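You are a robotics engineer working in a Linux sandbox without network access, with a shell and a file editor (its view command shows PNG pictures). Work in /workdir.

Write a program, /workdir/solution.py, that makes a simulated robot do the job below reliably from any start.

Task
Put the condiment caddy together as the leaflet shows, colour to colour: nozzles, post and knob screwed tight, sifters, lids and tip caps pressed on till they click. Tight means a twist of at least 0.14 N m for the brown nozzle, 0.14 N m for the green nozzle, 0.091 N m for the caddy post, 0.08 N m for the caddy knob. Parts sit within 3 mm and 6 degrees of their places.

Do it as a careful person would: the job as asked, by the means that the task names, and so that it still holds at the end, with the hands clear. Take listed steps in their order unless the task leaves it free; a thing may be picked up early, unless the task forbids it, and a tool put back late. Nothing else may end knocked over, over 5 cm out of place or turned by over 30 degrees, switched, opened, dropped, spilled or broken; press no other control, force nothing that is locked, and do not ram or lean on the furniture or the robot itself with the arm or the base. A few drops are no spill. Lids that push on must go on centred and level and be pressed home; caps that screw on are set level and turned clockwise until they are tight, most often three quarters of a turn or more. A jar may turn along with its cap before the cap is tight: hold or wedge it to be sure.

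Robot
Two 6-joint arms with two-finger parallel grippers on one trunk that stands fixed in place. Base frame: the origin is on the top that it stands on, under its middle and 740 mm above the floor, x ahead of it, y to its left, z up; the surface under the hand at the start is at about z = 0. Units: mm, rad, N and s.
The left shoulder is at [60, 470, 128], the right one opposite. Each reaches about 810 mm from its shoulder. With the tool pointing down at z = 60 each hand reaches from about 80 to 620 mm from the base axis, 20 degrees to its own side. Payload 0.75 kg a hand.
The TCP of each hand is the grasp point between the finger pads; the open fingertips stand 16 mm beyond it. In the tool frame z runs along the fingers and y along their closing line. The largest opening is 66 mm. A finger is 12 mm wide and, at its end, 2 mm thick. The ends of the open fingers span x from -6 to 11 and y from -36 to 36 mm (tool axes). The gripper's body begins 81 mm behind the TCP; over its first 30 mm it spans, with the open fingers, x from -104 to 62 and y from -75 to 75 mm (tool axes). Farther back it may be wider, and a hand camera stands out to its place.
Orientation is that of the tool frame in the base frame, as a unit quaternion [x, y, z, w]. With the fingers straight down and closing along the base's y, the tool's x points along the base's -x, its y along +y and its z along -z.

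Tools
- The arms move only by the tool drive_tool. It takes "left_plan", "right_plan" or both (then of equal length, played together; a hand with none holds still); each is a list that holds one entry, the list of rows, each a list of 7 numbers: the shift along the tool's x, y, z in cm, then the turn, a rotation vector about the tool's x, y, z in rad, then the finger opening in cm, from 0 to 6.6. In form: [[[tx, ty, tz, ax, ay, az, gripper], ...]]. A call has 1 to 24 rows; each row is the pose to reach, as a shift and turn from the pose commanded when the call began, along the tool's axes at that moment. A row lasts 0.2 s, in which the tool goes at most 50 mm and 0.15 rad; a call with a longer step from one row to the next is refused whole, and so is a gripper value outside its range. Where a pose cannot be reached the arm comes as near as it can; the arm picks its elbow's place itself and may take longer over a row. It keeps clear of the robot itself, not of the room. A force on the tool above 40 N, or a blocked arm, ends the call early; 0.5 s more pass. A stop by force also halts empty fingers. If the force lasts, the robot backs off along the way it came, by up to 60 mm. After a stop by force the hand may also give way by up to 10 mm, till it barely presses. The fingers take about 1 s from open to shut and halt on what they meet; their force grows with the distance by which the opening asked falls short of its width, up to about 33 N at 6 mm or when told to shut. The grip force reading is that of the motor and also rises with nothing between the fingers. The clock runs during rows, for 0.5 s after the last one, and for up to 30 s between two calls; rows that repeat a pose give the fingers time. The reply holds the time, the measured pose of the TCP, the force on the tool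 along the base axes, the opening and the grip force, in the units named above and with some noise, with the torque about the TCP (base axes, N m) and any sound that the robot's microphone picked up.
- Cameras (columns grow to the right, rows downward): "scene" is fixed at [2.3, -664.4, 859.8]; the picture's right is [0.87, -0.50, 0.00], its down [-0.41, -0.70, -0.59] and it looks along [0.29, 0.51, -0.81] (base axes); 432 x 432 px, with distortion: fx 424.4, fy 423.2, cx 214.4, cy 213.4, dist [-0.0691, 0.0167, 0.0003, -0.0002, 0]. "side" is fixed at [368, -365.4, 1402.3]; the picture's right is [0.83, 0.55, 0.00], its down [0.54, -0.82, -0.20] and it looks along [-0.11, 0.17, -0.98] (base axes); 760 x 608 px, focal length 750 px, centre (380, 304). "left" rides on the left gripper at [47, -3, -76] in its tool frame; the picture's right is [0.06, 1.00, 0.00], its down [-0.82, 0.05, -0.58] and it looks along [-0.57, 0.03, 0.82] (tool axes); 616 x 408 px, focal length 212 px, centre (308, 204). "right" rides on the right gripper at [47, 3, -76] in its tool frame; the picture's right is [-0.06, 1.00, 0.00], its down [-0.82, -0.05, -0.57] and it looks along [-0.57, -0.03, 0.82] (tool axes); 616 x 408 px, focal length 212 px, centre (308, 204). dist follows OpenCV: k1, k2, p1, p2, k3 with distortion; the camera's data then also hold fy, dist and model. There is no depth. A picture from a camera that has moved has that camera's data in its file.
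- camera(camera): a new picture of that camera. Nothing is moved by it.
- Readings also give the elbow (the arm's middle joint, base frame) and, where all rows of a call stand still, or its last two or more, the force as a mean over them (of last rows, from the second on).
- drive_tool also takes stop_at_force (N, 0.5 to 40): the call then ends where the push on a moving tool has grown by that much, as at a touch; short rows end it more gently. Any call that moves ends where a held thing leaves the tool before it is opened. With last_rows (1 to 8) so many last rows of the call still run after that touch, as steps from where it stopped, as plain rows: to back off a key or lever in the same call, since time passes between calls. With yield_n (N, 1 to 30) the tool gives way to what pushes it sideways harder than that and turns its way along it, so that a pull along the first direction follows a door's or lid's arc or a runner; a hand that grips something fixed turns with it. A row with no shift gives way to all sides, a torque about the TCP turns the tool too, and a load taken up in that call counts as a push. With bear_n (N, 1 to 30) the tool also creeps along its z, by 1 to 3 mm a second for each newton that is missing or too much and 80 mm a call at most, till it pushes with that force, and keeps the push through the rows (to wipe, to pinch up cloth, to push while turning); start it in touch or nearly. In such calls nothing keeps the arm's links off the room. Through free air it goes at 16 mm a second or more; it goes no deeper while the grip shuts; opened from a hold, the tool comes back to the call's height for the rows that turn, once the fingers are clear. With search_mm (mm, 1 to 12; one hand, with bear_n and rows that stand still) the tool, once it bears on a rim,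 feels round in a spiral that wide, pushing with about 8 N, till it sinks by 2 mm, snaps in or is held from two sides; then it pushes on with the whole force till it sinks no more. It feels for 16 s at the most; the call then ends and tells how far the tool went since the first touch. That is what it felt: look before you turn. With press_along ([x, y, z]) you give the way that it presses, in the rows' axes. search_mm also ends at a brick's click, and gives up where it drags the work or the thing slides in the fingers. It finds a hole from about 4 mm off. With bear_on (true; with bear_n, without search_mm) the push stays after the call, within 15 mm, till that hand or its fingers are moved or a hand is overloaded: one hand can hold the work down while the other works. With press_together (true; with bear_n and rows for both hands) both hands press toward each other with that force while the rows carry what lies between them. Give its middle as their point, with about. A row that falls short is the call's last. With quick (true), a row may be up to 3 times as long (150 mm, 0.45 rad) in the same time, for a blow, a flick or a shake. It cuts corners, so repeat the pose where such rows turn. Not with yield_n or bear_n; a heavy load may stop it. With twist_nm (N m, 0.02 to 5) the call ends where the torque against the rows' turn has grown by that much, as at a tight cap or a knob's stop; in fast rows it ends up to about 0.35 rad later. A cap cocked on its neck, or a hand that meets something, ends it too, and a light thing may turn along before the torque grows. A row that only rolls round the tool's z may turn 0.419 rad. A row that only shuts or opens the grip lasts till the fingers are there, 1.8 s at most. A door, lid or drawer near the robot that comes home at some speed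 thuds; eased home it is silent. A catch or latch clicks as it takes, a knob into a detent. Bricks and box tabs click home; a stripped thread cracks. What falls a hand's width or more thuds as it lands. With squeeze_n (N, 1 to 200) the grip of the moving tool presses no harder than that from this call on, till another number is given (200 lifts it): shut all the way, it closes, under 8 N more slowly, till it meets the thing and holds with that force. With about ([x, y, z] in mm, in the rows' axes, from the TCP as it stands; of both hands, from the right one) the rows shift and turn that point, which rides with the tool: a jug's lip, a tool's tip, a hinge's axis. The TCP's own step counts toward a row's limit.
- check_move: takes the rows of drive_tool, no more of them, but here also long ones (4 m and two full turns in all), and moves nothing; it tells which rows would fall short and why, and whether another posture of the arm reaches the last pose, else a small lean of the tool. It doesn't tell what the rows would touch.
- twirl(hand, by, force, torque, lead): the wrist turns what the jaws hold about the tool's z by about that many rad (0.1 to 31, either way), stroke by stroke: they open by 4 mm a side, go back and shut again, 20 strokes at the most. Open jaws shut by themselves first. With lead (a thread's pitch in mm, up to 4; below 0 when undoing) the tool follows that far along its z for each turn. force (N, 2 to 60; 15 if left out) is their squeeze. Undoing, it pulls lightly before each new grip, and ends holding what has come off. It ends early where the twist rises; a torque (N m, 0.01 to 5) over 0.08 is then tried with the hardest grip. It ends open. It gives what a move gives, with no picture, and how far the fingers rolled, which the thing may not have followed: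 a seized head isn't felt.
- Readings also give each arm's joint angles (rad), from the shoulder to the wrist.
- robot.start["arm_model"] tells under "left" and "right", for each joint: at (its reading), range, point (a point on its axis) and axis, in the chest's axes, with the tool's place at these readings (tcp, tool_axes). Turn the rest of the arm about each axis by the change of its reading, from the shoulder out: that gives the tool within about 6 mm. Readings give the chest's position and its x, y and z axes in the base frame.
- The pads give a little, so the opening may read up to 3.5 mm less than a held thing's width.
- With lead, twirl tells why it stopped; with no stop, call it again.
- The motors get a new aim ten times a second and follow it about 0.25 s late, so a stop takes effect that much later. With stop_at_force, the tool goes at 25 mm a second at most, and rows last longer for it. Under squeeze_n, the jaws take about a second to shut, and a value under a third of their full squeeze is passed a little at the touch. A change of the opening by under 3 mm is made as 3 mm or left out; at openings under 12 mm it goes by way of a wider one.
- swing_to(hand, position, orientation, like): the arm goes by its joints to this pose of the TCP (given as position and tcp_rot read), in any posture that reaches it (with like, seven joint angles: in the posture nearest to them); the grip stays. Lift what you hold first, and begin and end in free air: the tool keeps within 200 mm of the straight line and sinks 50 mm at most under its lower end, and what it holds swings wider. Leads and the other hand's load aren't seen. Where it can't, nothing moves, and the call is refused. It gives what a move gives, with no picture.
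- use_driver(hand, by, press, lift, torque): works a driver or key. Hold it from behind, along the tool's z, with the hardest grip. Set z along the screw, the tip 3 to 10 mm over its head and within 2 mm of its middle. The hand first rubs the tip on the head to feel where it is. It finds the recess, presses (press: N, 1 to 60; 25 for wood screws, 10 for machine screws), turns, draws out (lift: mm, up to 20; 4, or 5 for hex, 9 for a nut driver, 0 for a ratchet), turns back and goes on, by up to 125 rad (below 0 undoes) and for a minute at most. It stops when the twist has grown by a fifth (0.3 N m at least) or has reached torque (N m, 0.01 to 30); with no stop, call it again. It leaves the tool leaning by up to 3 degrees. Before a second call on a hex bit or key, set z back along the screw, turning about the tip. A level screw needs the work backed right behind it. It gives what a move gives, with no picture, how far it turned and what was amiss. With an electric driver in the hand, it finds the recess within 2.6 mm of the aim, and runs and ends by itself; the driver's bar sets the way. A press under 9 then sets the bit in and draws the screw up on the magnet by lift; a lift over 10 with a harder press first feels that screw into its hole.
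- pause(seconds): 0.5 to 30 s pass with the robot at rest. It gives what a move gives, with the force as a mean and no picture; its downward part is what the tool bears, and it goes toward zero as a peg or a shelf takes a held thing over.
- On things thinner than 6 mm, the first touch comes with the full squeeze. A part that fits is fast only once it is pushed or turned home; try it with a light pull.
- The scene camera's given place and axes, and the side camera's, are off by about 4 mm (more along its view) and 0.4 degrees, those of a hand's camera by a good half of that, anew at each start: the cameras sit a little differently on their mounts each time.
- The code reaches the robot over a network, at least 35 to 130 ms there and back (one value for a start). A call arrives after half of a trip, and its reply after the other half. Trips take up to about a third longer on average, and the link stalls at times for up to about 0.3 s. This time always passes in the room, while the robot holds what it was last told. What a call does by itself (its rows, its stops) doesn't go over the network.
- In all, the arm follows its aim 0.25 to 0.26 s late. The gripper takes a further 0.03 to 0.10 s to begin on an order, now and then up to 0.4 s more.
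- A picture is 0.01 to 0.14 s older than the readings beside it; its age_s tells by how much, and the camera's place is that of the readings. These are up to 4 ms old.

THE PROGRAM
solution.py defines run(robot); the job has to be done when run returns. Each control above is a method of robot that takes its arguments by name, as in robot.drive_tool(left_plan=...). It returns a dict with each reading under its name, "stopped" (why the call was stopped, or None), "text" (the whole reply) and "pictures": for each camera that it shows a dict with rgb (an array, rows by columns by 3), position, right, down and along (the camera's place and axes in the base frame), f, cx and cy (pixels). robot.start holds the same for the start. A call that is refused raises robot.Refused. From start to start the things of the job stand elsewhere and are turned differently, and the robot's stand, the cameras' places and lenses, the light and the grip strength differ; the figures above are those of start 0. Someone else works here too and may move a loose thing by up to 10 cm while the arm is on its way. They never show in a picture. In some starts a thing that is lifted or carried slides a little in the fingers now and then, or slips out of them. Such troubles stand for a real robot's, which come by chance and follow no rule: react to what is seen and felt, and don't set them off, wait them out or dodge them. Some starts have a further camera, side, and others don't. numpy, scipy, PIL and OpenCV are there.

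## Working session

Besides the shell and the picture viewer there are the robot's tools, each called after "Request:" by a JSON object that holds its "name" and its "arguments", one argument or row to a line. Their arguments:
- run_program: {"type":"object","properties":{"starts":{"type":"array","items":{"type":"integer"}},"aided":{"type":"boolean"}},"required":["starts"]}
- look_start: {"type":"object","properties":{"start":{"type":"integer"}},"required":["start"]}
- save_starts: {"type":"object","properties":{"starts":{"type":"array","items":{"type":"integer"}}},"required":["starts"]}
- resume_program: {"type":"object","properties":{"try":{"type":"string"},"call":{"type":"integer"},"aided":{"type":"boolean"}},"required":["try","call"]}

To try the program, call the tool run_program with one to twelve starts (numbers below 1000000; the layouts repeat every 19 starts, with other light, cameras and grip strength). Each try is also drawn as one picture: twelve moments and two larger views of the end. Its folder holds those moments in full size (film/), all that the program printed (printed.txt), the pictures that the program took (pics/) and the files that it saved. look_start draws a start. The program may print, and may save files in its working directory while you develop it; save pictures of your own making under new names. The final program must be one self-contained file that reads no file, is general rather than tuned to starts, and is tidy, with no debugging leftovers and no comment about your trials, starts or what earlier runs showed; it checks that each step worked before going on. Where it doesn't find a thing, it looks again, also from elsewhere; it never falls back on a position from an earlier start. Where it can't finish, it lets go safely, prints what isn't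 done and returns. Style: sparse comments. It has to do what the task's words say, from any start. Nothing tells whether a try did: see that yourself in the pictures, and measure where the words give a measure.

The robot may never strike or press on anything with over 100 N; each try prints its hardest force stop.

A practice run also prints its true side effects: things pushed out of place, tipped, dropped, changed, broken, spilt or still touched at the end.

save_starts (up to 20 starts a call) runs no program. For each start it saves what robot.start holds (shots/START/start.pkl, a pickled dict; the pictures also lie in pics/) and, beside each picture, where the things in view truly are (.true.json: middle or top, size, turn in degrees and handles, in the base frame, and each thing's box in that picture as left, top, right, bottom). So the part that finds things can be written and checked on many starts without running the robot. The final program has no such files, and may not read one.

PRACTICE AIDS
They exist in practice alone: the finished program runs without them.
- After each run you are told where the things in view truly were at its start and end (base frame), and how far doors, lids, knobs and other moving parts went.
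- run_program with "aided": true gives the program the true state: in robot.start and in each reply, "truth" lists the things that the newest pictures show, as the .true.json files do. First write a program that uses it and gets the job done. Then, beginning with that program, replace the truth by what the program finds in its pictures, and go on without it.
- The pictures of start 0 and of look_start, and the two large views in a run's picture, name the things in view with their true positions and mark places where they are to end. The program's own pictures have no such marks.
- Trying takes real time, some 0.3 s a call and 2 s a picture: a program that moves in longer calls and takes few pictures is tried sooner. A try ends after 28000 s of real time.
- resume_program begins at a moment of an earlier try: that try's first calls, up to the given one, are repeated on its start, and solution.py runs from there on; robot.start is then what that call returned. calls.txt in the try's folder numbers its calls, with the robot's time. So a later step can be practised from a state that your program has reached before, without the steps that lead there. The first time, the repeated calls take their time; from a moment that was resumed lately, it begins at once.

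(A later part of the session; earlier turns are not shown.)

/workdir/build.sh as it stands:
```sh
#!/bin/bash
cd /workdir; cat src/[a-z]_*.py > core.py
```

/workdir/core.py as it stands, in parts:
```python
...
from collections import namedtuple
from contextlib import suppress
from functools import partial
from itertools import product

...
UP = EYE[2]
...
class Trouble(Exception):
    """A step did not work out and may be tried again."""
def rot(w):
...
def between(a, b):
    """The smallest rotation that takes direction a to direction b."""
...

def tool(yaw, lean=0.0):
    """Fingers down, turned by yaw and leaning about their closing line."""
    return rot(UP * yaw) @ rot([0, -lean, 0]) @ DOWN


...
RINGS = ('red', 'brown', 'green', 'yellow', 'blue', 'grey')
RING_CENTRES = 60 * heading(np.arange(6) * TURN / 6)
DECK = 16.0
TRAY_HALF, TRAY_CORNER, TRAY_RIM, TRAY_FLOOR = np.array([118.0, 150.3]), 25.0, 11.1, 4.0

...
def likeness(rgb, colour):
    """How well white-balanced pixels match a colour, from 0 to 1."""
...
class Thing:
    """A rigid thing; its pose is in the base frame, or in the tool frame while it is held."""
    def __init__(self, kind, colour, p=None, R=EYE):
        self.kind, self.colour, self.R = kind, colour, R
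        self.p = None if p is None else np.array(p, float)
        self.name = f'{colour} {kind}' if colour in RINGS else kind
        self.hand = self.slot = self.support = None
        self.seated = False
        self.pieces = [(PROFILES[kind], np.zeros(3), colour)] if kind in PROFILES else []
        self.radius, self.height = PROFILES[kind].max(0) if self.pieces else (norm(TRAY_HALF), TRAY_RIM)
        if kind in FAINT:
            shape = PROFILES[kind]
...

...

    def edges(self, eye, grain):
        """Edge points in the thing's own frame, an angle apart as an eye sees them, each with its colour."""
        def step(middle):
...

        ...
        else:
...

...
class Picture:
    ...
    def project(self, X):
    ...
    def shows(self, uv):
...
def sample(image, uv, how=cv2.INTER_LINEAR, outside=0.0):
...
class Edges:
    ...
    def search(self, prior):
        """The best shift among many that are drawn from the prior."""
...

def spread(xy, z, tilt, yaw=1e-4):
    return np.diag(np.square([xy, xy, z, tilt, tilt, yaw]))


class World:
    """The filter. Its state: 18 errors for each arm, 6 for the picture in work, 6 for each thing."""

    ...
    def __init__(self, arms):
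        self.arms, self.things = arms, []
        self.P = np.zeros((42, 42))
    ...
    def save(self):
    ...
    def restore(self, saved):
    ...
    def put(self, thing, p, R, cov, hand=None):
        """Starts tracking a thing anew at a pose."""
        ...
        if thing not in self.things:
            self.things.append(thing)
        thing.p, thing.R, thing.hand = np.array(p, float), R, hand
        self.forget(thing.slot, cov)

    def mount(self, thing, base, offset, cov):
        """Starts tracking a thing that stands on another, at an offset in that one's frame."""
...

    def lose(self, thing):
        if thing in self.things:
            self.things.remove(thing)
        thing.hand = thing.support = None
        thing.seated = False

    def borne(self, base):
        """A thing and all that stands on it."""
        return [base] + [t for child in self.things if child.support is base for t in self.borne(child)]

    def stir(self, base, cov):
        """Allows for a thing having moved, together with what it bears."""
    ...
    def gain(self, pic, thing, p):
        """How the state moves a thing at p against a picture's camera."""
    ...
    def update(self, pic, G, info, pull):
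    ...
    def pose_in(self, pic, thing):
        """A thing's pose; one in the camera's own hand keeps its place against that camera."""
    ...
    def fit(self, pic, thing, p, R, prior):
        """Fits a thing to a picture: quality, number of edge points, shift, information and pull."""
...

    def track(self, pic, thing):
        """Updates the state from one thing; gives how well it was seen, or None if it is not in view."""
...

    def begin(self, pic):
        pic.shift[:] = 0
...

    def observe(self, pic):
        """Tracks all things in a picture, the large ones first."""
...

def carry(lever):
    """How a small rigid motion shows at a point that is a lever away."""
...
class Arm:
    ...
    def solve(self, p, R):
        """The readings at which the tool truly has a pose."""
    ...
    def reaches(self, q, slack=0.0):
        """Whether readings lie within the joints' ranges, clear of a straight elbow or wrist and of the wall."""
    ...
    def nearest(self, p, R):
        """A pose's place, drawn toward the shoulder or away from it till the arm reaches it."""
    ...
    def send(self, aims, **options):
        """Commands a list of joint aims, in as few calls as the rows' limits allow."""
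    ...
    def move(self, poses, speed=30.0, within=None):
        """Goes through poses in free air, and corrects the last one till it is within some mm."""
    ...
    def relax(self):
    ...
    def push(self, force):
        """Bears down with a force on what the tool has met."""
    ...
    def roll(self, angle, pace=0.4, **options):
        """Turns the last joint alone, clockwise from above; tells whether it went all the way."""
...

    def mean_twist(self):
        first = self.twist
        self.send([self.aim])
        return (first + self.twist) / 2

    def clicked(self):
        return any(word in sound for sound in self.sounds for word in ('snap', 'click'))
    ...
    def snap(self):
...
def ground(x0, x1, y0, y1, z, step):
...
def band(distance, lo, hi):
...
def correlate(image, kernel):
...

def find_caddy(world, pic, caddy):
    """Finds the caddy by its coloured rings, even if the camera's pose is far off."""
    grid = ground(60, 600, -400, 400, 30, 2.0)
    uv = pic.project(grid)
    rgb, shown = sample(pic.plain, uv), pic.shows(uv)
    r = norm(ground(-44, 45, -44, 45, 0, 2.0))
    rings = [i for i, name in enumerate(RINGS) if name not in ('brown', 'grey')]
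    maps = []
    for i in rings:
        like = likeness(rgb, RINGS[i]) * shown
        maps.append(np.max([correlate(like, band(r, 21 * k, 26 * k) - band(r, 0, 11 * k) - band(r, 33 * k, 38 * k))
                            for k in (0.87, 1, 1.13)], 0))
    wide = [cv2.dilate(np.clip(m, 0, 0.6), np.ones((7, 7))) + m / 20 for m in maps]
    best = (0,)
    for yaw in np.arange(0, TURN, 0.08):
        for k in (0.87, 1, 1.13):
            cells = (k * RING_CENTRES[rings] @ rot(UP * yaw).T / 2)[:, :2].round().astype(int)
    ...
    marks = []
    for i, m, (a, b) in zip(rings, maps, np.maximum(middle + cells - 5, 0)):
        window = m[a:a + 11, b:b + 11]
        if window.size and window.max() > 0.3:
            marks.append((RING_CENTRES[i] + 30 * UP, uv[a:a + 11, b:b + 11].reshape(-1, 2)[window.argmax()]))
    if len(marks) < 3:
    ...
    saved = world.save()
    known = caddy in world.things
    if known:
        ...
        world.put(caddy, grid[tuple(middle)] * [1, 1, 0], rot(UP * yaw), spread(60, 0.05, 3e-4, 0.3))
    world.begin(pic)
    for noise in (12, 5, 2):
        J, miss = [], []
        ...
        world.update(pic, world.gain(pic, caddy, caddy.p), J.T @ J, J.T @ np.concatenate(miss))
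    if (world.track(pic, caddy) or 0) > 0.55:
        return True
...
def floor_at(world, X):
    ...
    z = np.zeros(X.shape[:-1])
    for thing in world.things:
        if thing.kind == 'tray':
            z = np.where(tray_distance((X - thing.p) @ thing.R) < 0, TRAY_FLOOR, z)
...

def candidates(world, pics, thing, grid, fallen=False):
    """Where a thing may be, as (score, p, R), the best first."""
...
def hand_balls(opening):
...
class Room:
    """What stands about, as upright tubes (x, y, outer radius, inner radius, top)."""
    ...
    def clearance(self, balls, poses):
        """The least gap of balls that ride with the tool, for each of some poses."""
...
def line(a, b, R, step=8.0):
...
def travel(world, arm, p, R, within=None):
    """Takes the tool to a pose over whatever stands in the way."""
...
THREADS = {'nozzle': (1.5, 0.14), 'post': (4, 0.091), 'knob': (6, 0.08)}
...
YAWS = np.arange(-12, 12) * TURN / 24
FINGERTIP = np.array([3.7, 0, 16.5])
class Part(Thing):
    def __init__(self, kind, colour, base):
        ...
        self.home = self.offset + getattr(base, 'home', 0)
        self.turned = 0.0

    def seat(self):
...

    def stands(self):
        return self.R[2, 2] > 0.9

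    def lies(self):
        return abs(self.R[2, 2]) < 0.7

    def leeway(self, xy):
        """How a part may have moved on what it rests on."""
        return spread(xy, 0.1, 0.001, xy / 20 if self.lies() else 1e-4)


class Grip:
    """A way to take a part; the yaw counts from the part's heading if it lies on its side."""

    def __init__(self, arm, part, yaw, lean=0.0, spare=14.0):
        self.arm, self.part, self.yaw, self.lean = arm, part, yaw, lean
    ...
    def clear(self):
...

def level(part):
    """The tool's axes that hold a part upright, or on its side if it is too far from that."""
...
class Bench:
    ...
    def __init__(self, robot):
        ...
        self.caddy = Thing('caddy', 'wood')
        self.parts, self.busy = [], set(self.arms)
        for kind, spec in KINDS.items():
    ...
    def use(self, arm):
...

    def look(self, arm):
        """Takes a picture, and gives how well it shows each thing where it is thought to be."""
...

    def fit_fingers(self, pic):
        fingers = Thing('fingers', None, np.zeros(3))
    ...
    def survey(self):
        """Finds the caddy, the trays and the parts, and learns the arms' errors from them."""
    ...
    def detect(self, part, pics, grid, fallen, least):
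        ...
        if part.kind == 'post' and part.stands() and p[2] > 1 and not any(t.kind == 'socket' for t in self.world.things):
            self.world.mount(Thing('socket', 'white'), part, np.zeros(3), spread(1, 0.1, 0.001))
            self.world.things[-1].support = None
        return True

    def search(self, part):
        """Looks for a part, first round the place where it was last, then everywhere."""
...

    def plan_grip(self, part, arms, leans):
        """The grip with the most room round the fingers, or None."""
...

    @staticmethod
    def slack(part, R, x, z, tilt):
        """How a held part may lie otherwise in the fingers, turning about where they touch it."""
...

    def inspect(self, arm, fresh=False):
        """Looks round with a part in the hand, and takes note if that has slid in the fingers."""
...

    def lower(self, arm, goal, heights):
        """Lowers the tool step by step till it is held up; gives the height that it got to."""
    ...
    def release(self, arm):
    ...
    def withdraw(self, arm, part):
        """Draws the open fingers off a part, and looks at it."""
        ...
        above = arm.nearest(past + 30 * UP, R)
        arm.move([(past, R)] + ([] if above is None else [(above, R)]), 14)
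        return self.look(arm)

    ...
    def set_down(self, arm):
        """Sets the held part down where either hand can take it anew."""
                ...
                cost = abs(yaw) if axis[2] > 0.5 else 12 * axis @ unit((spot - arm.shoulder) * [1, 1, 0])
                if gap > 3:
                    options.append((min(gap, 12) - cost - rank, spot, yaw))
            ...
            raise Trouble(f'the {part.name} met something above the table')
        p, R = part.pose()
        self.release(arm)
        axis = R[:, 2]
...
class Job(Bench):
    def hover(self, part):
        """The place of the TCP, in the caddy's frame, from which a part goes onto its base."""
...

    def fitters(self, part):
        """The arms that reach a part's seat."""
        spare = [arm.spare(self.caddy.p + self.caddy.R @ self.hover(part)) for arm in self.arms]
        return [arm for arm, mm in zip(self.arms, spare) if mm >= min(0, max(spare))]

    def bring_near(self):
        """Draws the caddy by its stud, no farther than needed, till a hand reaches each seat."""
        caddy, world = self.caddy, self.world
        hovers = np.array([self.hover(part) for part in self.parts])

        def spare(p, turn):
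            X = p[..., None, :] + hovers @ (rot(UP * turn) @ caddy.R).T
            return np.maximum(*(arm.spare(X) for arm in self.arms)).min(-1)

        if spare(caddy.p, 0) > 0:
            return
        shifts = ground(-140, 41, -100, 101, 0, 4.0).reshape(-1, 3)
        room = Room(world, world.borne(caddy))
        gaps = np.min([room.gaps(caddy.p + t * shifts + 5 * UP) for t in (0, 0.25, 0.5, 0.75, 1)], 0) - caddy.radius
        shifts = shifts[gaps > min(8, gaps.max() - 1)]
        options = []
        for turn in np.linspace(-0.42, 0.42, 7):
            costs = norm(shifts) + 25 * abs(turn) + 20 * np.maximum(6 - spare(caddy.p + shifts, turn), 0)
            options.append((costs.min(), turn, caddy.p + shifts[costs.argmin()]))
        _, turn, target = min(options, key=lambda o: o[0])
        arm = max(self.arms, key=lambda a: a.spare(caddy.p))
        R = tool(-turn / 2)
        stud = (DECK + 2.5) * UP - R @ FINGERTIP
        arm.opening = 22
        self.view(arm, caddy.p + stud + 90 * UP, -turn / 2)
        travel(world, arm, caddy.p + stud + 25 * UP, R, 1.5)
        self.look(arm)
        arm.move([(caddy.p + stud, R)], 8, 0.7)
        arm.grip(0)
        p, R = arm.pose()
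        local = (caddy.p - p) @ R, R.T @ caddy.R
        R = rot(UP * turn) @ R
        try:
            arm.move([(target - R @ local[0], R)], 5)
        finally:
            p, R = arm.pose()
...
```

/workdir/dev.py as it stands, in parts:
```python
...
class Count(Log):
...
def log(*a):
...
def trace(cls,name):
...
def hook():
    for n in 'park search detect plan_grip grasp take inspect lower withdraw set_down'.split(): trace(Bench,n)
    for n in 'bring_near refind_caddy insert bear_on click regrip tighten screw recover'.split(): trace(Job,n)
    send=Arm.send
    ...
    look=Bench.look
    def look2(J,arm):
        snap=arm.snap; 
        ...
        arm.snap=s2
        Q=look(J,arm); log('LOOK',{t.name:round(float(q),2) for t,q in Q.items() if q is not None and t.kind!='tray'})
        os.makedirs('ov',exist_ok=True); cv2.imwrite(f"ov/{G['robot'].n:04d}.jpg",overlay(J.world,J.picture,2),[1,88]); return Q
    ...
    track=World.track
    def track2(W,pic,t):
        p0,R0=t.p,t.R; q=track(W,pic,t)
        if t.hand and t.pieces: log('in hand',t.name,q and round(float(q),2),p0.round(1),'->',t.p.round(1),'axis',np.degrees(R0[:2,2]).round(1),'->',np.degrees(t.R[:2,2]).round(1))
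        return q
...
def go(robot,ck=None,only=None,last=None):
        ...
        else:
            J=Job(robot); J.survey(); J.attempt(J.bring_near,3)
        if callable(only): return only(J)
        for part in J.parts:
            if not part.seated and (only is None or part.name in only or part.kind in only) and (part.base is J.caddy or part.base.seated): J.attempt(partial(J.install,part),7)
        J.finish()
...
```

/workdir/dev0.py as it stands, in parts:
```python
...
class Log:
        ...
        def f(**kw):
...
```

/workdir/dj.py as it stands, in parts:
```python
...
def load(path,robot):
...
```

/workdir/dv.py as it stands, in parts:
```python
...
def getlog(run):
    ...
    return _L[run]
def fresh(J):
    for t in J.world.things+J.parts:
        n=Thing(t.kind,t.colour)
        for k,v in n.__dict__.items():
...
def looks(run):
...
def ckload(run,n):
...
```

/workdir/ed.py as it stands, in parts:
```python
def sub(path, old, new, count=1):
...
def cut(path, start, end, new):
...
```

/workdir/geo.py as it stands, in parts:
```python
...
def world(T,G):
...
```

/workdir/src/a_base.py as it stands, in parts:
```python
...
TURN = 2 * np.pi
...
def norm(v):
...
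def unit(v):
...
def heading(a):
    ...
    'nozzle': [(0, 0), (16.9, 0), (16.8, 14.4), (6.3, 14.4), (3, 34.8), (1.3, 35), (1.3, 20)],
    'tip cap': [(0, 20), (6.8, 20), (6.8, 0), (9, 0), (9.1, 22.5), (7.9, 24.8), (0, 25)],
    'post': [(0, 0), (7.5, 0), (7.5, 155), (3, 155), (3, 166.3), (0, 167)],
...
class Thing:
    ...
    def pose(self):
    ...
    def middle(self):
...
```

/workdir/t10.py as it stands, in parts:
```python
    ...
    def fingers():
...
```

```bash
cd /workdir && python3 - <<'EOF'
from ed import *
sub('a',"(9, 0), (9.1, 22.5), (7.9, 24.8), (0, 25)],","(8.9, 0), (9.2, 20.7), (7.9, 24.9), (0, 25)],")
EOF
./build.sh; cat > t28.py <<'EOF'
from dv import *
for run in sys.argv[1:]:
  for n in looks(run):
    if n<780 or n>1250 and run!='023_start5' or run=='023_start5' and not 1470<n<1530: continue
    J=pickle.load(open(f'runs/{run}/ck/{n:04d} look.ck','rb')); arm=J.arms[getlog(run)[n][1]['camera']=='right']
    near=lambda J:[t for t in J.world.things if t.kind=='tip cap' and not t.hand and not t.support and norm(t.p-arm.pose()[0])<120]
    if not near(J): continue
    J,pic,T=ckload(run,n); W=J.world; Q=W.observe(pic)
    for t in near(J):
        if not Q[t]: continue
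        p,R=t.pose(); eye=pic.pose()[0]; facing=unit(eye-t.middle())@R[:,2]
        fits=[W.fit(pic,t,*pose,t.leeway(1.5)) for pose in((p,R),(p+25*R[:,2],R*[1,-1,-1]))]
        face=p+(facing>0)*25*R[:,2]; v=[]
        for r in (3,7.6):
            uv=pic.project(face+r*heading(np.arange(16)*TURN/16)@R.T); v.append(np.median(sample(pic.plain,uv).sum(1)))
        print(run[9:],n,t.name,'lies' if t.lies() else 'stands',f'd {norm(eye-p):.0f} facing {facing:.2f} ratio {v[0]/v[1]:.2f}',[round(float(f[0]),2) for f in fits if f])
EOF
export OMP_NUM_THREADS=1; (python3 t28.py 023_start0 023_start7 > v/a.txt & python3 t28.py 023_start15 023_start5 > v/b.txt; wait); cat v/a.txt v/b.txt
```

```text
0 920 green tip cap lies d 155 facing 0.37 ratio 0.80 [0.81, 0.69]
0 922 green tip cap lies d 125 facing 0.92 ratio 0.87 [0.84, 0.76]
0 954 green tip cap stands d 154 facing 0.95 ratio 0.96 [0.66, 0.6]
0 959 green tip cap stands d 160 facing 0.95 ratio 0.99 [0.78, 0.69]
0 962 green tip cap stands d 126 facing 0.92 ratio 0.97 [0.78, 0.7]
0 997 brown tip cap stands d 162 facing 0.95 ratio 0.84 [0.68, 0.62]
0 1000 brown tip cap stands d 126 facing 0.92 ratio 0.77 [0.63, 0.57]
7 814 green tip cap lies d 143 facing -0.27 ratio 0.92 [0.63, 0.73]
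7 817 green tip cap lies d 103 facing -0.36 ratio 1.03 [0.57, 0.74]
7 840 green tip cap lies d 135 facing -0.28 ratio 0.87 [0.64, 0.76]
7 842 green tip cap lies d 143 facing -0.29 ratio 0.85 [0.67, 0.76]
7 845 green tip cap lies d 103 facing -0.37 ratio 0.95 [0.56, 0.66]
7 862 green tip cap lies d 133 facing -0.29 ratio 0.90 [0.65, 0.75]
7 864 green tip cap lies d 140 facing -0.27 ratio 0.88 [0.65, 0.77]
7 866 green tip cap lies d 102 facing -0.37 ratio 0.93 [0.57, 0.65]
7 886 green tip cap lies d 134 facing -0.28 ratio 0.89 [0.65, 0.76]
7 888 green tip cap lies d 139 facing -0.28 ratio 0.86 [0.66, 0.76]
7 890 green tip cap lies d 102 facing -0.37 ratio 1.02 [0.57, 0.64]
7 906 green tip cap lies d 149 facing 0.29 ratio 0.33 [0.67, 0.81]
7 908 green tip cap lies d 113 facing 0.39 ratio 0.50 [0.63, 0.75]
7 926 green tip cap lies d 143 facing 0.33 ratio 1.09 [0.74, 0.86]
7 928 green tip cap lies d 147 facing 0.29 ratio 1.00 [0.73, 0.86]
7 931 green tip cap lies d 113 facing 0.39 ratio 1.11 [0.7, 0.81]
7 949 green tip cap lies d 140 facing 0.32 ratio 1.04 [0.75, 0.86]
15 915 green tip cap lies d 146 facing -0.29 ratio 0.92 [0.64, 0.77]
15 920 green tip cap lies d 104 facing -0.37 ratio 0.98 [0.61, 0.74]
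15 941 green tip cap lies d 132 facing -0.30 ratio 0.94 [0.63, 0.77]
15 944 green tip cap lies d 161 facing 0.38 ratio 1.16 [0.78, 0.88]
15 949 green tip cap lies d 135 facing 0.92 ratio 0.42 [0.69, 0.71]
15 972 green tip cap stands d 166 facing 0.94 ratio 0.10 [0.7, 0.72]
15 976 green tip cap stands d 166 facing 0.95 ratio 0.25 [0.69, 0.72]
15 978 green tip cap stands d 132 facing 0.92 ratio 0.26 [0.64, 0.69]
15 1131 green tip cap stands d 159 facing 0.95 ratio 0.19 [0.68, 0.72]
15 1135 green tip cap stands d 169 facing 0.95 ratio 0.26 [0.67, 0.73]
15 1140 green tip cap stands d 132 facing 0.92 ratio 0.30 [0.64, 0.68]
5 1479 green tip cap lies d 161 facing 0.38 ratio 0.86 [0.85, 0.74]
5 1485 green tip cap lies d 132 facing 0.93 ratio 0.88 [0.85, 0.78]
5 1504 green tip cap stands d 162 facing 0.95 ratio 0.95 [0.73, 0.67]
5 1506 green tip cap stands d 164 facing 0.95 ratio 1.01 [0.81, 0.75]
5 1509 green tip cap stands d 128 facing 0.92 ratio 0.98 [0.77, 0.7]
```

```bash
cd /workdir && python3 - <<'EOF'
from ed import *
sub('a','from contextlib import suppress\n','from contextlib import suppress\nfrom copy import copy\n')
sub('a','''    def edges(self, eye, grain):''','''    def stands(self):
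        return self.R[2, 2] > 0.9

    def lies(self):
        return abs(self.R[2, 2]) < 0.7

    def root(self):
        """The thing that this one is fastened to, or itself."""
        return self.support.root() if self.support and self.kind not in BOTTLES else self

    def leeway(self, xy):
        """How a thing may have moved on what it rests on."""
        return spread(xy, 0.1, 0.001, xy / 20 if self.lies() else xy / 90 if self.kind == 'caddy' else 1e-4)

    def edges(self, eye, grain):''')
sub('a',"DECK = 16.0\n","BOTTLES = ('shaker', 'cruet')\nDECK = 16.0\n")
cut('b','def spread(xy','class World','')
sub('a','def tool(yaw','''def spread(xy, z, tilt, yaw=1e-4):
    """The covariance of a pose."""
    return np.diag(np.square([xy, xy, z, tilt, tilt, yaw]))


def tool(yaw''')
sub('b',"self.arms, self.things = arms, []","self.arms, self.things, self.lost = arms, [], set()")
sub('b',"""            self.things.append(thing)
        thing.p,""","""            self.things.append(thing)
        self.lost.discard(thing)
        thing.support = None
        thing.p,""")
cut('b','    def lose(self','    def borne','''    def lose(self, thing):
        """Stops tracking a thing. If it was not in a hand, its last place is still kept clear."""
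        if thing in self.things:
            self.things.remove(thing)
        if not thing.hand:
            self.lost.add(thing)
        thing.p, thing.R = thing.pose()
        thing.hand = thing.support = None

''')
cut('b','    def track(self','    def begin','''    def track(self, pic, thing, least=0.42):
        """Updates the state from one thing; gives how well it was seen, or None if it is not in view."""
        p, R = self.pose_in(pic, thing)
        G = self.gain(pic, thing, p)
        fit = self.fit(pic, thing, p, R, G @ self.P @ G.T)
        if fit is None:
            return None
        quality, count, _, info, pull = fit
        if quality > least + 1.5 / count:
            self.update(pic, G, info, pull)
        return quality if count >= 12 else None

    def follow(self, pic, thing):
        """Tracks a thing, and where it shows poorly, allows for it having been nudged."""
        quality = self.track(pic, thing)
        if quality is None or quality > 0.45:
            return quality
        saved, place, root = self.save(), thing.p, thing.root()
        self.stir(root, root.leeway(2 if root.support else 5))
        again = self.track(pic, thing, max(quality + 0.08, 0.45))
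        if (thing.p != place).any():
            return again
        self.restore(saved)
        return quality

''')
cut('b','    def observe(self','def carry','''    def observe(self, pic, focus=None):
        """Tracks all things in a picture, the large ones first."""
        self.begin(pic)
        things = [t for t in self.things if not t.hand]
        things.sort(key=lambda t: (t.kind != 'caddy', t.kind != 'tray', np.trace(self.P[t.slot, t.slot])))
        return {t: (self.follow if t is focus or t.kind == 'caddy' else self.track)(pic, t) for t in things}


''')
sub('e','for thing in world.things:\n            if thing in skip','for thing in world.things + list(world.lost):\n            if thing in skip')
# the caddy, also when filled
cut('d','def find_caddy','    wide = [','''def find_caddy(world, pic, caddy):
    """Finds the caddy by its coloured rings or what stands in them, even if the camera's pose is far off."""
    grid = ground(60, 600, -400, 400, 0, 2.0)
    r = norm(ground(-44, 45, -44, 45, 0, 2.0))
    rings = [i for i, name in enumerate(RINGS) if name not in ('brown', 'grey')]
    maps, layers = [], []
    for i in rings:
        tops = [t.p[2] + 0.85 * t.height for t in world.borne(caddy) if t.colour == RINGS[i] and t.radius > 20]
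        z = max(tops, default=30)
        uv = pic.project(grid + z * UP)
        like = likeness(sample(pic.plain, uv), RINGS[i]) * pic.shows(uv)
        kernels = [band(r, 12 * k, 19 * k) - band(r, 24 * k, 30 * k) if tops else
                   band(r, 21 * k, 26 * k) - band(r, 0, 11 * k) - band(r, 33 * k, 38 * k) for k in (0.87, 1, 1.13)]
        maps.append(np.max([correlate(like, kernel) for kernel in kernels], 0))
        layers.append((RING_CENTRES[i] + z * UP, uv))
''')
sub('d',"for i, m, (a, b) in zip(rings, maps, np","for (local, uv), m, (a, b) in zip(layers, maps, np")
sub('d',"marks.append((RING_CENTRES[i] + 30 * UP, uv","marks.append((local, uv")
cut('d',"    known = caddy in world.things","    world.begin(pic)","""    if caddy in world.things:
        world.stir(caddy, spread(60, 0.01, 1e-5, 0.3))
    else:
        world.put(caddy, grid[tuple(middle)], rot(UP * yaw), spread(60, 0.05, 3e-4, 0.3))
    filled = len(world.borne(caddy)) > 1
""")
sub('d',"for noise in (12, 5, 2):","for noise in (12, 7, 5) if filled else (12, 5, 2):")
sub('d',"(world.track(pic, caddy) or 0) > 0.55","(world.track(pic, caddy) or 0) > (0.44 if filled else 0.55)")
sub('d','def candidates(','''def reversed_cap(world, pic, cap):
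    """Whether a tip cap is the other way round: its closed end is chamfered, its open one dark inside."""
    ends = [(cap.p, cap.R), (cap.p + cap.height * cap.R[:, 2], cap.R * [1, -1, -1])]
    fits = [world.fit(pic, cap, *end, cap.leeway(1.5)) for end in ends]
    if not all(fits):
        return False
    facing = unit(pic.pose()[0] - cap.middle()) @ cap.R[:, 2]
    circle = heading(np.arange(16) * TURN / 16) @ cap.R.T
    hole, rim = (np.median(sample(pic.plain, pic.project(ends[int(facing > 0)][0] + r * circle)).sum(1)) for r in (3, 7.6))
    return fits[1][0] - fits[0][0] + 0.08 * facing * np.clip((0.62 - hole / (rim + 1e-3)) / 0.25, -1, 1) > 0.02


def candidates(''')
EOF
cat > src/f_bench.py.new <<'EOF'
EOF
rm src/f_bench.py.new
python3 - <<'EOF'
from ed import *
cut('f',"    def stands(self):","class Grip",'''    def hover(self):
        """The place of the TCP, in the caddy's frame, from which the part goes onto its base."""
        spec = self.spec
        return self.home * [1, 1, 0] + (max(self.home[2] + spec.entry + 8, 75) + spec.grip + spec.depth) * UP


''')
sub('f',"""        self.turned = 0.0
""","""        self.turned, self.done = 0.0, False
""")
sub('a',"        self.seated = False\n","")
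cut('f',"    def look(self, arm):","    def fit_fingers",'''    def look(self, arm, focus=None):
        """Takes a picture, and gives how well it shows each thing where it is thought to be."""
        self.picture = arm.snap()
        return self.world.observe(self.picture, focus)

    def view(self, arm, p, yaw, focus=None):
        self.use(arm)
        R = tool(yaw)
        p = arm.nearest(np.array(p, float), R)
        if p is None:
            raise Trouble(f'the {arm.side} hand cannot look from there')
        travel(self.world, arm, p, R)
        return self.look(arm, focus)

''')
sub('f',"""            self.world.mount(Thing('socket', 'white'), part, np.zeros(3), spread(1, 0.1, 0.001))
            self.world.things[-1].support = None
""","""            self.world.put(Thing('socket', 'white'), p, R, spread(2.5, 0.1, 0.001))
""")
cut('f',"    def plan_grip(self","    @staticmethod",'''    def fitters(self, part):
        """The arms that reach a part's seat."""
        spare = [arm.spare(self.caddy.p + self.caddy.R @ part.hover()) for arm in self.arms]
        return [arm for arm, mm in zip(self.arms, spare) if mm >= min(0, max(spare))]

    def plan_grip(self, part, arms, leans, least=0.5):
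        """The grip with the most room round the fingers, or None."""
        on_base = norm((part.p - part.seat())[:2]) < 8
        room, axis = Room(self.world, [part, part.base] if on_base else [part]), part.R[:, 2]
        options = []
        for arm, lean, spare in product(arms, leans, (14, 8)):
            for yaw in (0, TURN / 2) if part.lies() else YAWS:
                grip = Grip(arm, part, yaw, lean, spare)
                p, R = grip.pose()
                top = grip.pose(grip.clear())[0]
                if part.lies() and R[:, 2] @ axis > 0.3:
                    continue
                if all(arm.reaches(arm.solve(at, R)) for at in (p, top, p + 20 * UP)):
                    gap = room.clearance(hand_balls(grip.opening), line(p, top, R)).min()
                    cost = 0.7 * abs(np.arctan2(-R[1, 0], -R[0, 0])) + 14 * abs(lean) - min(arm.spare(p), 60) / 20
                    if gap > least:
                        options.append((min(gap, 9) + 3 * min(gap - 1.5, 0) + spare / 2 - cost, grip))
        return max(options, key=lambda o: o[0])[1] if options else None

    def good_grip(self, part):
        """A grip from which a part goes onto its seat, or else is turned a quarter toward upright."""
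        if part.stands():
            return self.plan_grip(part, self.fitters(part), [0])
        return self.plan_grip(part, self.arms, [TURN / 8, -TURN / 8])

    def confirm(self, part, seen, before):
        """Tells whether the last look found a part about where a grip was planned."""
        if part.support:
            return True
        if (seen[part] or 0) < 0.42:
            self.world.lose(part)
            return False
        if part.kind == 'tip cap' and reversed_cap(self.world, self.picture, part):
            self.world.put(part, part.p + part.height * part.R[:, 2], part.R * [1, -1, -1], part.leeway(1.5))
        return norm(part.middle() - before[0]) < 5 and part.R[:, 2] @ before[1] > 0.97

    def grasp(self, grip):
        """Closes the fingers on a part, unless one of two looks on the way calls for another plan."""
        arm, part, world = grip.arm, grip.part, self.world
        arm.opening = grip.opening
        p, R = grip.pose()
        before = part.middle(), part.R[:, 2]
        world.stir(part.root(), part.leeway(0.3 if part.support else 2.5))
        above = p + (Grip(arm, part, grip.yaw).clear() + 40) * UP
        if not self.confirm(part, self.view(arm, above, np.arctan2(-R[1, 0], -R[0, 0]), part), before):
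            return False
        travel(world, arm, *grip.pose(grip.clear() + 2), within=2)
        world.stir(part.root(), part.leeway(0.3))
        if not self.confirm(part, self.look(arm, part), before):
            return False
        arm.move([grip.pose(grip.clear()), grip.pose()], 10, 1)
        arm.grip(0)
        if not holds(arm, part):
            world.lose(part)
            raise Trouble(f'the fingers did not close on the {part.name}')
        return True

    def lift(self, arm, part):
        p, R = arm.pose()
        # The pads centre the part and turn it square to their closing line.
        axis, point = part.R[:, 2] @ R, (part.p + part.spec.grip * part.R[:, 2] - p) @ R * [1, 0, 1]
        square = between(axis, unit(axis * [1, 0, 1])) @ R.T @ part.R
        self.world.put(part, point - part.spec.grip * square[:, 2], square, self.slack(part, square, 0.6, 0.5, 0.008), arm)
        arm.held = part
        arm.move([(p + (42 if part.kind == 'post' else 22) * UP, R)], 10)
        self.inspect(arm, fresh=True)

''')
cut('f',"    def inspect(self","    def lower(",'''    def inspect(self, arm, focus=None, fresh=False):
        """Looks round with a part in the hand, and takes note if that has slid down in the fingers."""
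        part, world = arm.held, self.world
        if not holds(arm, part):
            raise Trouble(f'the {part.name} has slipped out')
        seen = self.look(arm, focus)
        p, R = world.pose_in(self.picture, part)
        axes = np.kron(np.eye(2), R @ part.R.T)
        wide = self.slack(part, part.R, 3, 4, 0.1)
        stay, slide = (world.fit(self.picture, part, p, R, axes @ cov @ axes.T)
                       for cov in (self.slack(part, part.R, 0.4, 0.4, 0.006), wide))
        slid = stay and slide and slide[0] > max(stay[0] + 0.1, 0.5) and (fresh or slide[2][2] < 1)
        if slid:
            world.stir(part, wide)
        if slid or fresh:
            world.track(self.picture, part)
        return seen

''')
sub('f','def level(part):','''def holds(arm, part):
    return abs(arm.width - part.spec.width) < 3.5


def level(part):''')
sub('f','''        arm.move([(past, R)] + ([] if above is None else [(above, R)]), 14)
        return self.look(arm)''','''        arm.move([(past, R)] + ([] if above is None else [(above, R)]), 14)
        return self.look(arm, part)''')
cut('f',"                if gap > 3:","        p, R = part.pose()\n",'''                if gap > 3 and all(norm(spot - other) > 30 for other in self.blocked):
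                    options.append((min(gap, 12) - cost - rank, spot, yaw))
        if not options:
            raise Trouble(f'there is no room to set the {part.name} down')

        def handy(option):
            there, (p, R) = copy(part), pose(*option[1:], 0)
            there.p, there.R, there.hand = p + R @ part.p, R @ part.R, None
            return self.good_grip(there)

        options.sort(key=lambda o: -o[0])
        _, spot, yaw = next(filter(handy, options), options[0])
        goal = partial(pose, spot, yaw)
        travel(self.world, arm, *goal(25))
        self.inspect(arm)
        arm.move([goal(7)], 10, 1.5)
        if self.lower(arm, goal, np.arange(4, -11, -2)) > 9:
            self.blocked.append(spot)
            raise Trouble(f'the {part.name} met something above the table')
''')
sub('f',"self.parts, self.busy = [], set(self.arms)","self.parts, self.busy, self.blocked = [], set(self.arms), []")
EOF
cat > src/g_job.py <<'EOF'


# ---------------------------------------------------------------- the job

# Where a part is tried when it does not drop onto its base at once; it is looked at anew for each round.
PECKS = [np.zeros((1, 3)), np.vstack([np.zeros(3), heading(np.array([0, 3, 1, 4, 2, 5]) * TURN / 6)]),
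         2 * heading((np.arange(9) * 4 + 0.5) * TURN / 9)]
ROLL_ENDS = (-2.7, 2.75)
SKIRT = 14.4


class Job(Bench):
    def bring_near(self):
        """Draws the empty caddy by its stud, no farther than needed, till a hand reaches each seat."""
        caddy, world = self.caddy, self.world
        hovers = np.array([part.hover() for part in self.parts])

        def spare(p, turn):
            X = p[..., None, :] + hovers @ (rot(UP * turn) @ caddy.R).T
            return np.maximum(*(arm.spare(X) for arm in self.arms)).min(-1)

        if spare(caddy.p, 0) > 0 or len(world.borne(caddy)) > 1:
            return
        shifts = ground(-140, 41, -100, 101, 0, 4.0).reshape(-1, 3)
        room = Room(world, [caddy])
        gaps = np.min([room.gaps(caddy.p + t * shifts + 5 * UP) for t in (0, 0.25, 0.5, 0.75, 1)], 0) - caddy.radius
        shifts = shifts[gaps > min(8, gaps.max() - 1)]
        options = []
        for turn in np.linspace(-0.42, 0.42, 7):
            costs = norm(shifts) + 25 * abs(turn) + 20 * np.maximum(6 - spare(caddy.p + shifts, turn), 0)
            options.append((costs.min(), turn, caddy.p + shifts[costs.argmin()]))
        _, turn, target = min(options, key=lambda o: o[0])
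        arm = max(self.arms, key=lambda a: a.spare(caddy.p))
        R = tool(-turn / 2)
        stud = (DECK + 2.5) * UP - R @ FINGERTIP
        arm.opening = 22
        self.check_caddy(arm, self.view(arm, caddy.p + stud + 90 * UP, -turn / 2))
        travel(world, arm, caddy.p + stud + 25 * UP, R, 2)
        self.look(arm)
        arm.move([(caddy.p + stud, R)], 8, 0.9)
        arm.grip(0)
        p, R = arm.pose()
        local = (caddy.p - p) @ R, R.T @ caddy.R
        R = rot(UP * turn) @ R
        try:
            arm.move([(target - R @ local[0], R)], 5)
        finally:
            p, R = arm.pose()
            self.release(arm)
            x = (R @ local[1])[:, 0]
            world.put(caddy, (p + R @ local[0]) * [1, 1, 0], rot(UP * np.arctan2(x[1], x[0])), spread(4, 0.05, 3e-4, 0.12))
            arm.move([(p + 25 * UP, R)], 12)
        self.check_caddy(arm, self.view(arm, p + 130 * UP, 0))

    def check_caddy(self, arm, seen):
        """Finds the caddy anew if a look from close above it has not shown it; tells whether it had moved."""
        caddy = self.caddy
        if max(seen[thing] or 0 for thing in self.world.borne(caddy) if thing.radius > 20) > 0.45:
            return False
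        before = caddy.p
        for yaw in (0, 1.2, -1.2):
            seen = self.view(arm, before + 30 * heading(yaw) + 290 * UP, yaw)
            if (seen[caddy] or 0) > 0.45 or find_caddy(self.world, self.picture, caddy):
                return True
        raise Trouble('the caddy was not found again')

    def fetch(self, part):
        """Gets a part upright into a hand that reaches its seat, by way of the table where need be."""
        for _ in range(10):
            if part not in self.world.things:
                self.search(part)
            grip = self.good_grip(part)
            direct = grip and part.stands()
            leans = [0, 0.2, -0.2, 0.4, -0.4] if part.stands() else [0, 0.3, -0.3]
            grip = grip or self.plan_grip(part, self.arms, leans) or self.plan_grip(part, self.arms, leans, -4)
            if not grip:
                self.world.lose(part)
                raise Trouble(f'no hand can get at the {part.name}')
            if self.grasp(grip):
                self.lift(grip.arm, part)
                if direct:
                    return grip.arm
                self.set_down(grip.arm)
        raise Trouble(f'the {part.name} could not be stood up within reach')

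    def aim_at_seat(self, arm, part):
        """Takes the held part to above its base; gives the tool's pose for a shift and a height from the seat."""
        spec, room = part.spec, Room(self.world, [part.base])

        def pose(yaw, aside, h):
            R = rot(UP * yaw) @ level(part)
            return part.seat() + aside + h * UP - R @ part.p, R

        options = []
        for yaw in YAWS:
            p, R = pose(yaw, 0, 0)
            q = arm.solve(p, R)
            if arm.reaches(q, 0.03):
                gap = room.clearance(hand_balls(spec.width + 10), line(p, p + 60 * UP, R)).min()
                options.append((min(gap, 9) - (3 * abs(q[5] - ROLL_ENDS[0]) if part.kind in THREADS else abs(yaw)), yaw))
        if not options:
            raise Trouble(f'the seat of the {part.name} is out of reach')
        pose = partial(pose, max(options)[1])
        p, R = pose(0, max(spec.entry + 30, 95 - part.home[2]))
        above = arm.nearest(p, R)
        travel(self.world, arm, p if above is None else above, R)
        return pose

    def insert(self, arm, part):
        """Sets the held part onto its base, as far as it goes without force."""
        spec, base, world = part.spec, part.base, self.world
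        pose = self.aim_at_seat(arm, part)
        if self.check_caddy(arm, self.inspect(arm, base)):
            pose = self.aim_at_seat(arm, part)
            self.inspect(arm, base)
        heights = np.r_[np.arange(spec.entry, max(spec.entry - 6, spec.rest + 2), -2.5), spec.rest - np.arange(-2, 9, 2)]

        def drops_in(aside):
            arm.move([pose(aside, spec.entry + 4)], 8, 0.9)
            arm.sounds.clear()
            if self.lower(arm, partial(pose, aside), heights) < spec.rest + min(7, (spec.entry - spec.rest) / 2):
                return True
            arm.move([pose(aside, spec.entry + 4)], 8)
            return False

        for asides in PECKS:
            arm.move([pose(0, spec.entry + 10), pose(0, spec.entry + 7)], 14, 2)
            self.inspect(arm, base)
            if any(map(drops_in, asides * (1.3 if 'post' in (base.kind, part.kind) else 1.8))):
                break
            world.stir(base.root(), base.root().leeway(1))
        else:
            raise Trouble(f'the {part.name} did not go onto its base')
        if not holds(arm, part):
            raise Trouble(f'the {part.name} has slipped out')
        arm.push(6)
        aside = (part.pose()[0] - part.seat()) @ base.R * [1, 1, 0]
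        if part.kind in BOTTLES:
            world.mount(part, base, part.offset + aside, spread(1, 0.15, 0.002))
        else:
            world.mount(part, base, part.offset + spec.rest * UP, spread(0.2, 0.4, 0.003))
        self.jostle(part)
        arm.held, part.turned = None, 0.0

    def jostle(self, part):
        """Allows for work on a part having shifted its bottle in the ring, and the caddy."""
        self.world.stir(self.caddy, spread(0.3, 0.01, 1e-5, 0.01 if part.kind in THREADS else 0.003))
        if part.root().kind in BOTTLES:
            self.world.stir(part.root(), spread(1, 0.01, 1e-4))

    def bear_on(self, arm, part, height, opening):
        """Sets the fingertips down on a flat top of a part."""
        R = between(arm.pose()[1][:, 2], -UP) @ arm.pose()[1]

        def goal(h):
            return part.p + (height + h) * UP - R @ FINGERTIP, R

        arm.grip(opening)
        arm.move([goal(part.height - height + 6), goal(5)], 10, 0.9)
        return self.lower(arm, goal, np.arange(2, -8, -2))

    def click(self, arm, part):
        """Presses a part home, first as it is held, then from above."""
        def pressed(forces):
            for force in forces:
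                if not arm.clicked():
                    arm.push(force)
            return arm.clicked()

        if not pressed((11, 16, 21)):
            self.release(arm)
            self.withdraw(arm, part)
            self.bear_on(arm, part, part.height, 0 if part.kind == 'tip cap' else 18)
            if not pressed((15, 24, 30, 34)):
                raise Trouble(f'the {part.name} did not click')

    def regrip(self, arm, part):
        """Opens, winds the wrist back and closes again, level and on the thread's axis."""
        self.release(arm)
        height = arm.pose()[0][2]
        arm.roll(ROLL_ENDS[0] - arm.q[5])
        arm.drags.append(-arm.twist)
        R = between(arm.pose()[1][:, 2], -UP) @ arm.pose()[1]
        self.jostle(part)
        self.look(arm)
        arm.move([(np.array([*part.seat()[:2], height]), R)], within=0.8)
        arm.grip(0)
        if not holds(arm, part):
            raise Trouble(f'the fingers did not close on the {part.name}')

    def tighten(self, arm, least, step, count):
        """Turns on in small steps till the twist, less the wrist's own friction, stays over a value."""
        friction, twists = max(np.median(arm.drags), 0.04), []
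        for _ in range(count):
            arm.roll(step, step / 2)
            twists.append(arm.twist - friction)
            if len(twists) > 2 and np.mean(twists[-3:]) > least or len(twists) > 1 and min(twists[-2:]) > 1.2 * least:
                return True
        return False

    def screw(self, arm, part):
        """Screws down the post or the knob."""
        turns, tight = THREADS[part.kind]
        while part.turned < (turns + 2) * TURN:
            if arm.q[5] > ROLL_ENDS[1] - 0.5:
                self.regrip(arm, part)
            arm.push(6)
            start, left = arm.q[5], turns * TURN - part.turned
            if left > 1.5:
                free = arm.roll(min(ROLL_ENDS[1] - start, left - 1.2), 0.35, twist_nm=0.12)
            else:
                free = arm.roll(min(ROLL_ENDS[1] - start, 2.3), 0.1, twist_nm=0.09)
            part.turned += arm.q[5] - start
            if not free or arm.twist > 0.15:
                if arm.q[5] > ROLL_ENDS[1] - 0.5:
                    self.regrip(arm, part)
                arm.push(10)
                if self.tighten(arm, 1.35 * tight, 0.05, 11):
                    return
                part.turned += 0.55
        raise Trouble(f'the {part.name} did not come tight')

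    def screw_nozzle(self, arm, part):
        """Runs a nozzle down, then tightens it while bearing on it so that the cruet's foot holds on the deck."""
        turns, tight = THREADS[part.kind]
        end = turns * TURN + 0.9
        while part.turned < end - 0.1:
            if arm.q[5] > ROLL_ENDS[1] - 0.5:
                self.regrip(arm, part)
            arm.push(15)
            start = arm.q[5]
            arm.roll(min(ROLL_ENDS[1] - start, 2.8, end - part.turned), 0.3)
            part.turned += max(arm.q[5] - start, 0.1)
        self.world.mount(part, part.base, part.offset, spread(0.2, 0.5, 0.003))
        for _ in range(2):
            self.release(arm)
            self.jostle(part)
            self.withdraw(arm, part)
            arm.roll(ROLL_ENDS[0] + 0.5 - arm.q[5])
            self.look(arm, part)
            self.bear_on(arm, part, SKIRT, 24)
            arm.push(15)
            arm.grip(0)
            for _ in range(3):
                arm.push(25)
                arm.push(31)
                if self.tighten(arm, 1.3 * tight, 0.2, 7):
                    return
        raise Trouble(f'the {part.name} did not come tight')

    def install(self, part):
        if part.support:
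            grip = self.plan_grip(part, self.fitters(part), [0], -4)
            if not grip:
                raise Trouble(f'no hand can get at the {part.name}')
            arm = grip.arm
            self.grasp(grip)
        else:
            self.bring_near()
            arm = self.fetch(part)
            self.insert(arm, part)
        if part.kind in THREADS:
            p, R = arm.pose()
            if R[2, 2] > -0.9995 or norm((p - part.seat())[:2]) > 2:
                self.regrip(arm, part)
            (self.screw_nozzle if part.kind == 'nozzle' else self.screw)(arm, part)
        elif part.kind not in BOTTLES:
            self.click(arm, part)
        if part.kind not in BOTTLES:
            self.world.mount(part, part.base, part.offset, spread(0.2, 0.4, 0.003))
            self.jostle(part)
            part.done = True
        self.release(arm)
        seen = self.withdraw(arm, part)
        if not part.done and (seen[part] or 0) < 0.35:
            seen = self.view(arm, part.p + (part.height + 70) * UP, 0, part)
        if not part.done and ((seen[part] or 0) < 0.35 or norm((part.p - part.seat())[:2]) > 5):
            self.world.lose(part)
            raise Trouble(f'the {part.name} does not stand in its ring')
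        part.done = True

    def put_away(self, arm):
        """Gets rid of the held part after a step that went wrong."""
        part = arm.held
        for _ in range(2):
            with suppress(Trouble):
                if arm.held and holds(arm, part):
                    p, R = arm.pose()
                    arm.move([(p + 25 * UP, R)], 10)
                    self.set_down(arm)
        if not arm.held:
            return
        p, R = arm.pose()
        if holds(arm, part):
            with suppress(Trouble):
                self.lower(arm, lambda h: (p + h * UP, R), np.arange(0, -p[2], -4))
        arm.held = None
        self.world.lose(part)
        if norm((part.p - part.seat())[:2]) < 8:
            self.world.put(part, part.seat() + part.spec.rest * UP, part.base.R, spread(1.5, 1.5, 0.02))

    def recover(self):
        """Frees the hands after a step that went wrong."""
        for arm in self.busy.copy():
            arm.relax()
            if arm.held:
                self.put_away(arm)
            arm.grip(max(arm.opening, arm.width + 10))
            p, R = arm.pose()
            back = [at for at in (p - mm * R[:, 2] for mm in (60, 40, 20)) if arm.reaches(arm.solve(at, R), 0.03)]
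            with suppress(Trouble):
                arm.move([(at, R) for at in back[:1] or [p]], 12)

    def attempt(self, step, tries, finished=lambda: False):
        for _ in range(tries):
            try:
                return step()
            except Trouble as trouble:
                print(f'Setback: {trouble}.')
                self.recover()
            if finished():
                return

    def assemble(self):
        self.survey()
        for part in self.parts:
            if part.base is self.caddy or part.base.done:
                self.attempt(partial(self.install, part), 5, lambda: part.done)

    def finish(self):
        for arm in self.arms:
            self.attempt(partial(self.park, arm), 2)
        left = [part.name for part in self.parts if not part.done]
        print('Not done: ' + ', '.join(left) + '.' if left else 'The caddy is put together.')


def run(robot):
    job = Job(robot)
    try:
        job.assemble()
    except (Trouble, robot.Refused) as trouble:
        print(f'Stopped: {trouble}.')
        job.recover()
    job.finish()
EOF
python3 - <<'EOF'
from ed import *
sub('c','''    def mean_twist(self):
        first = self.twist
        self.send([self.aim])
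        return (first + self.twist) / 2

''','')
sub('dev.py',"'park search detect plan_grip grasp take inspect lower withdraw set_down'","'search detect good_grip grasp lift lower withdraw set_down'")
sub('dev.py',"'bring_near refind_caddy insert bear_on click regrip tighten screw recover'","'check_caddy insert bear_on click regrip tighten screw screw_nozzle recover put_away'")
sub('dev.py',"def look2(J,arm):","def look2(J,arm,focus=None):")
sub('dev.py',"Q=look(J,arm);","Q=look(J,arm,focus);")
sub('dev.py',"""    def track2(W,pic,t):
        p0,R0=t.p,t.R; q=track(W,pic,t)
""","""    def track2(W,pic,t,*a):
        p0,R0=t.p,t.R; q=track(W,pic,t,*a)
        if a and norm(t.p-p0)>0: log('RECAPTURED',t.name,q,p0.round(1),'->',t.p.round(1))
""")
sub('dev.py',"J=Job(robot); J.survey(); J.attempt(J.bring_near,3)","J=Job(robot); J.survey()")
sub('dev.py',"if not part.seated and","if not part.done and")
sub('dev.py',"part.base.seated): J.attempt(partial(J.install,part),7)","part.base.done): J.attempt(partial(J.install,part),3,lambda:part.done)")
sub('dv.py',"def fresh(J):\n","def fresh(J):\n    J.world.__dict__.setdefault('lost',set()); J.__dict__.setdefault('blocked',[])\n")
EOF
./build.sh; python3 -c "import core"; which pyflakes; python3 -m pyflakes core.py 2>&1 | head
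```

```text
python3.13: No module named pyflakeswhich: no pyflakes in (/usr/local/sbin:/usr/local/bin:/usr/sbin:/usr/bin:/sbin:/bin)
```

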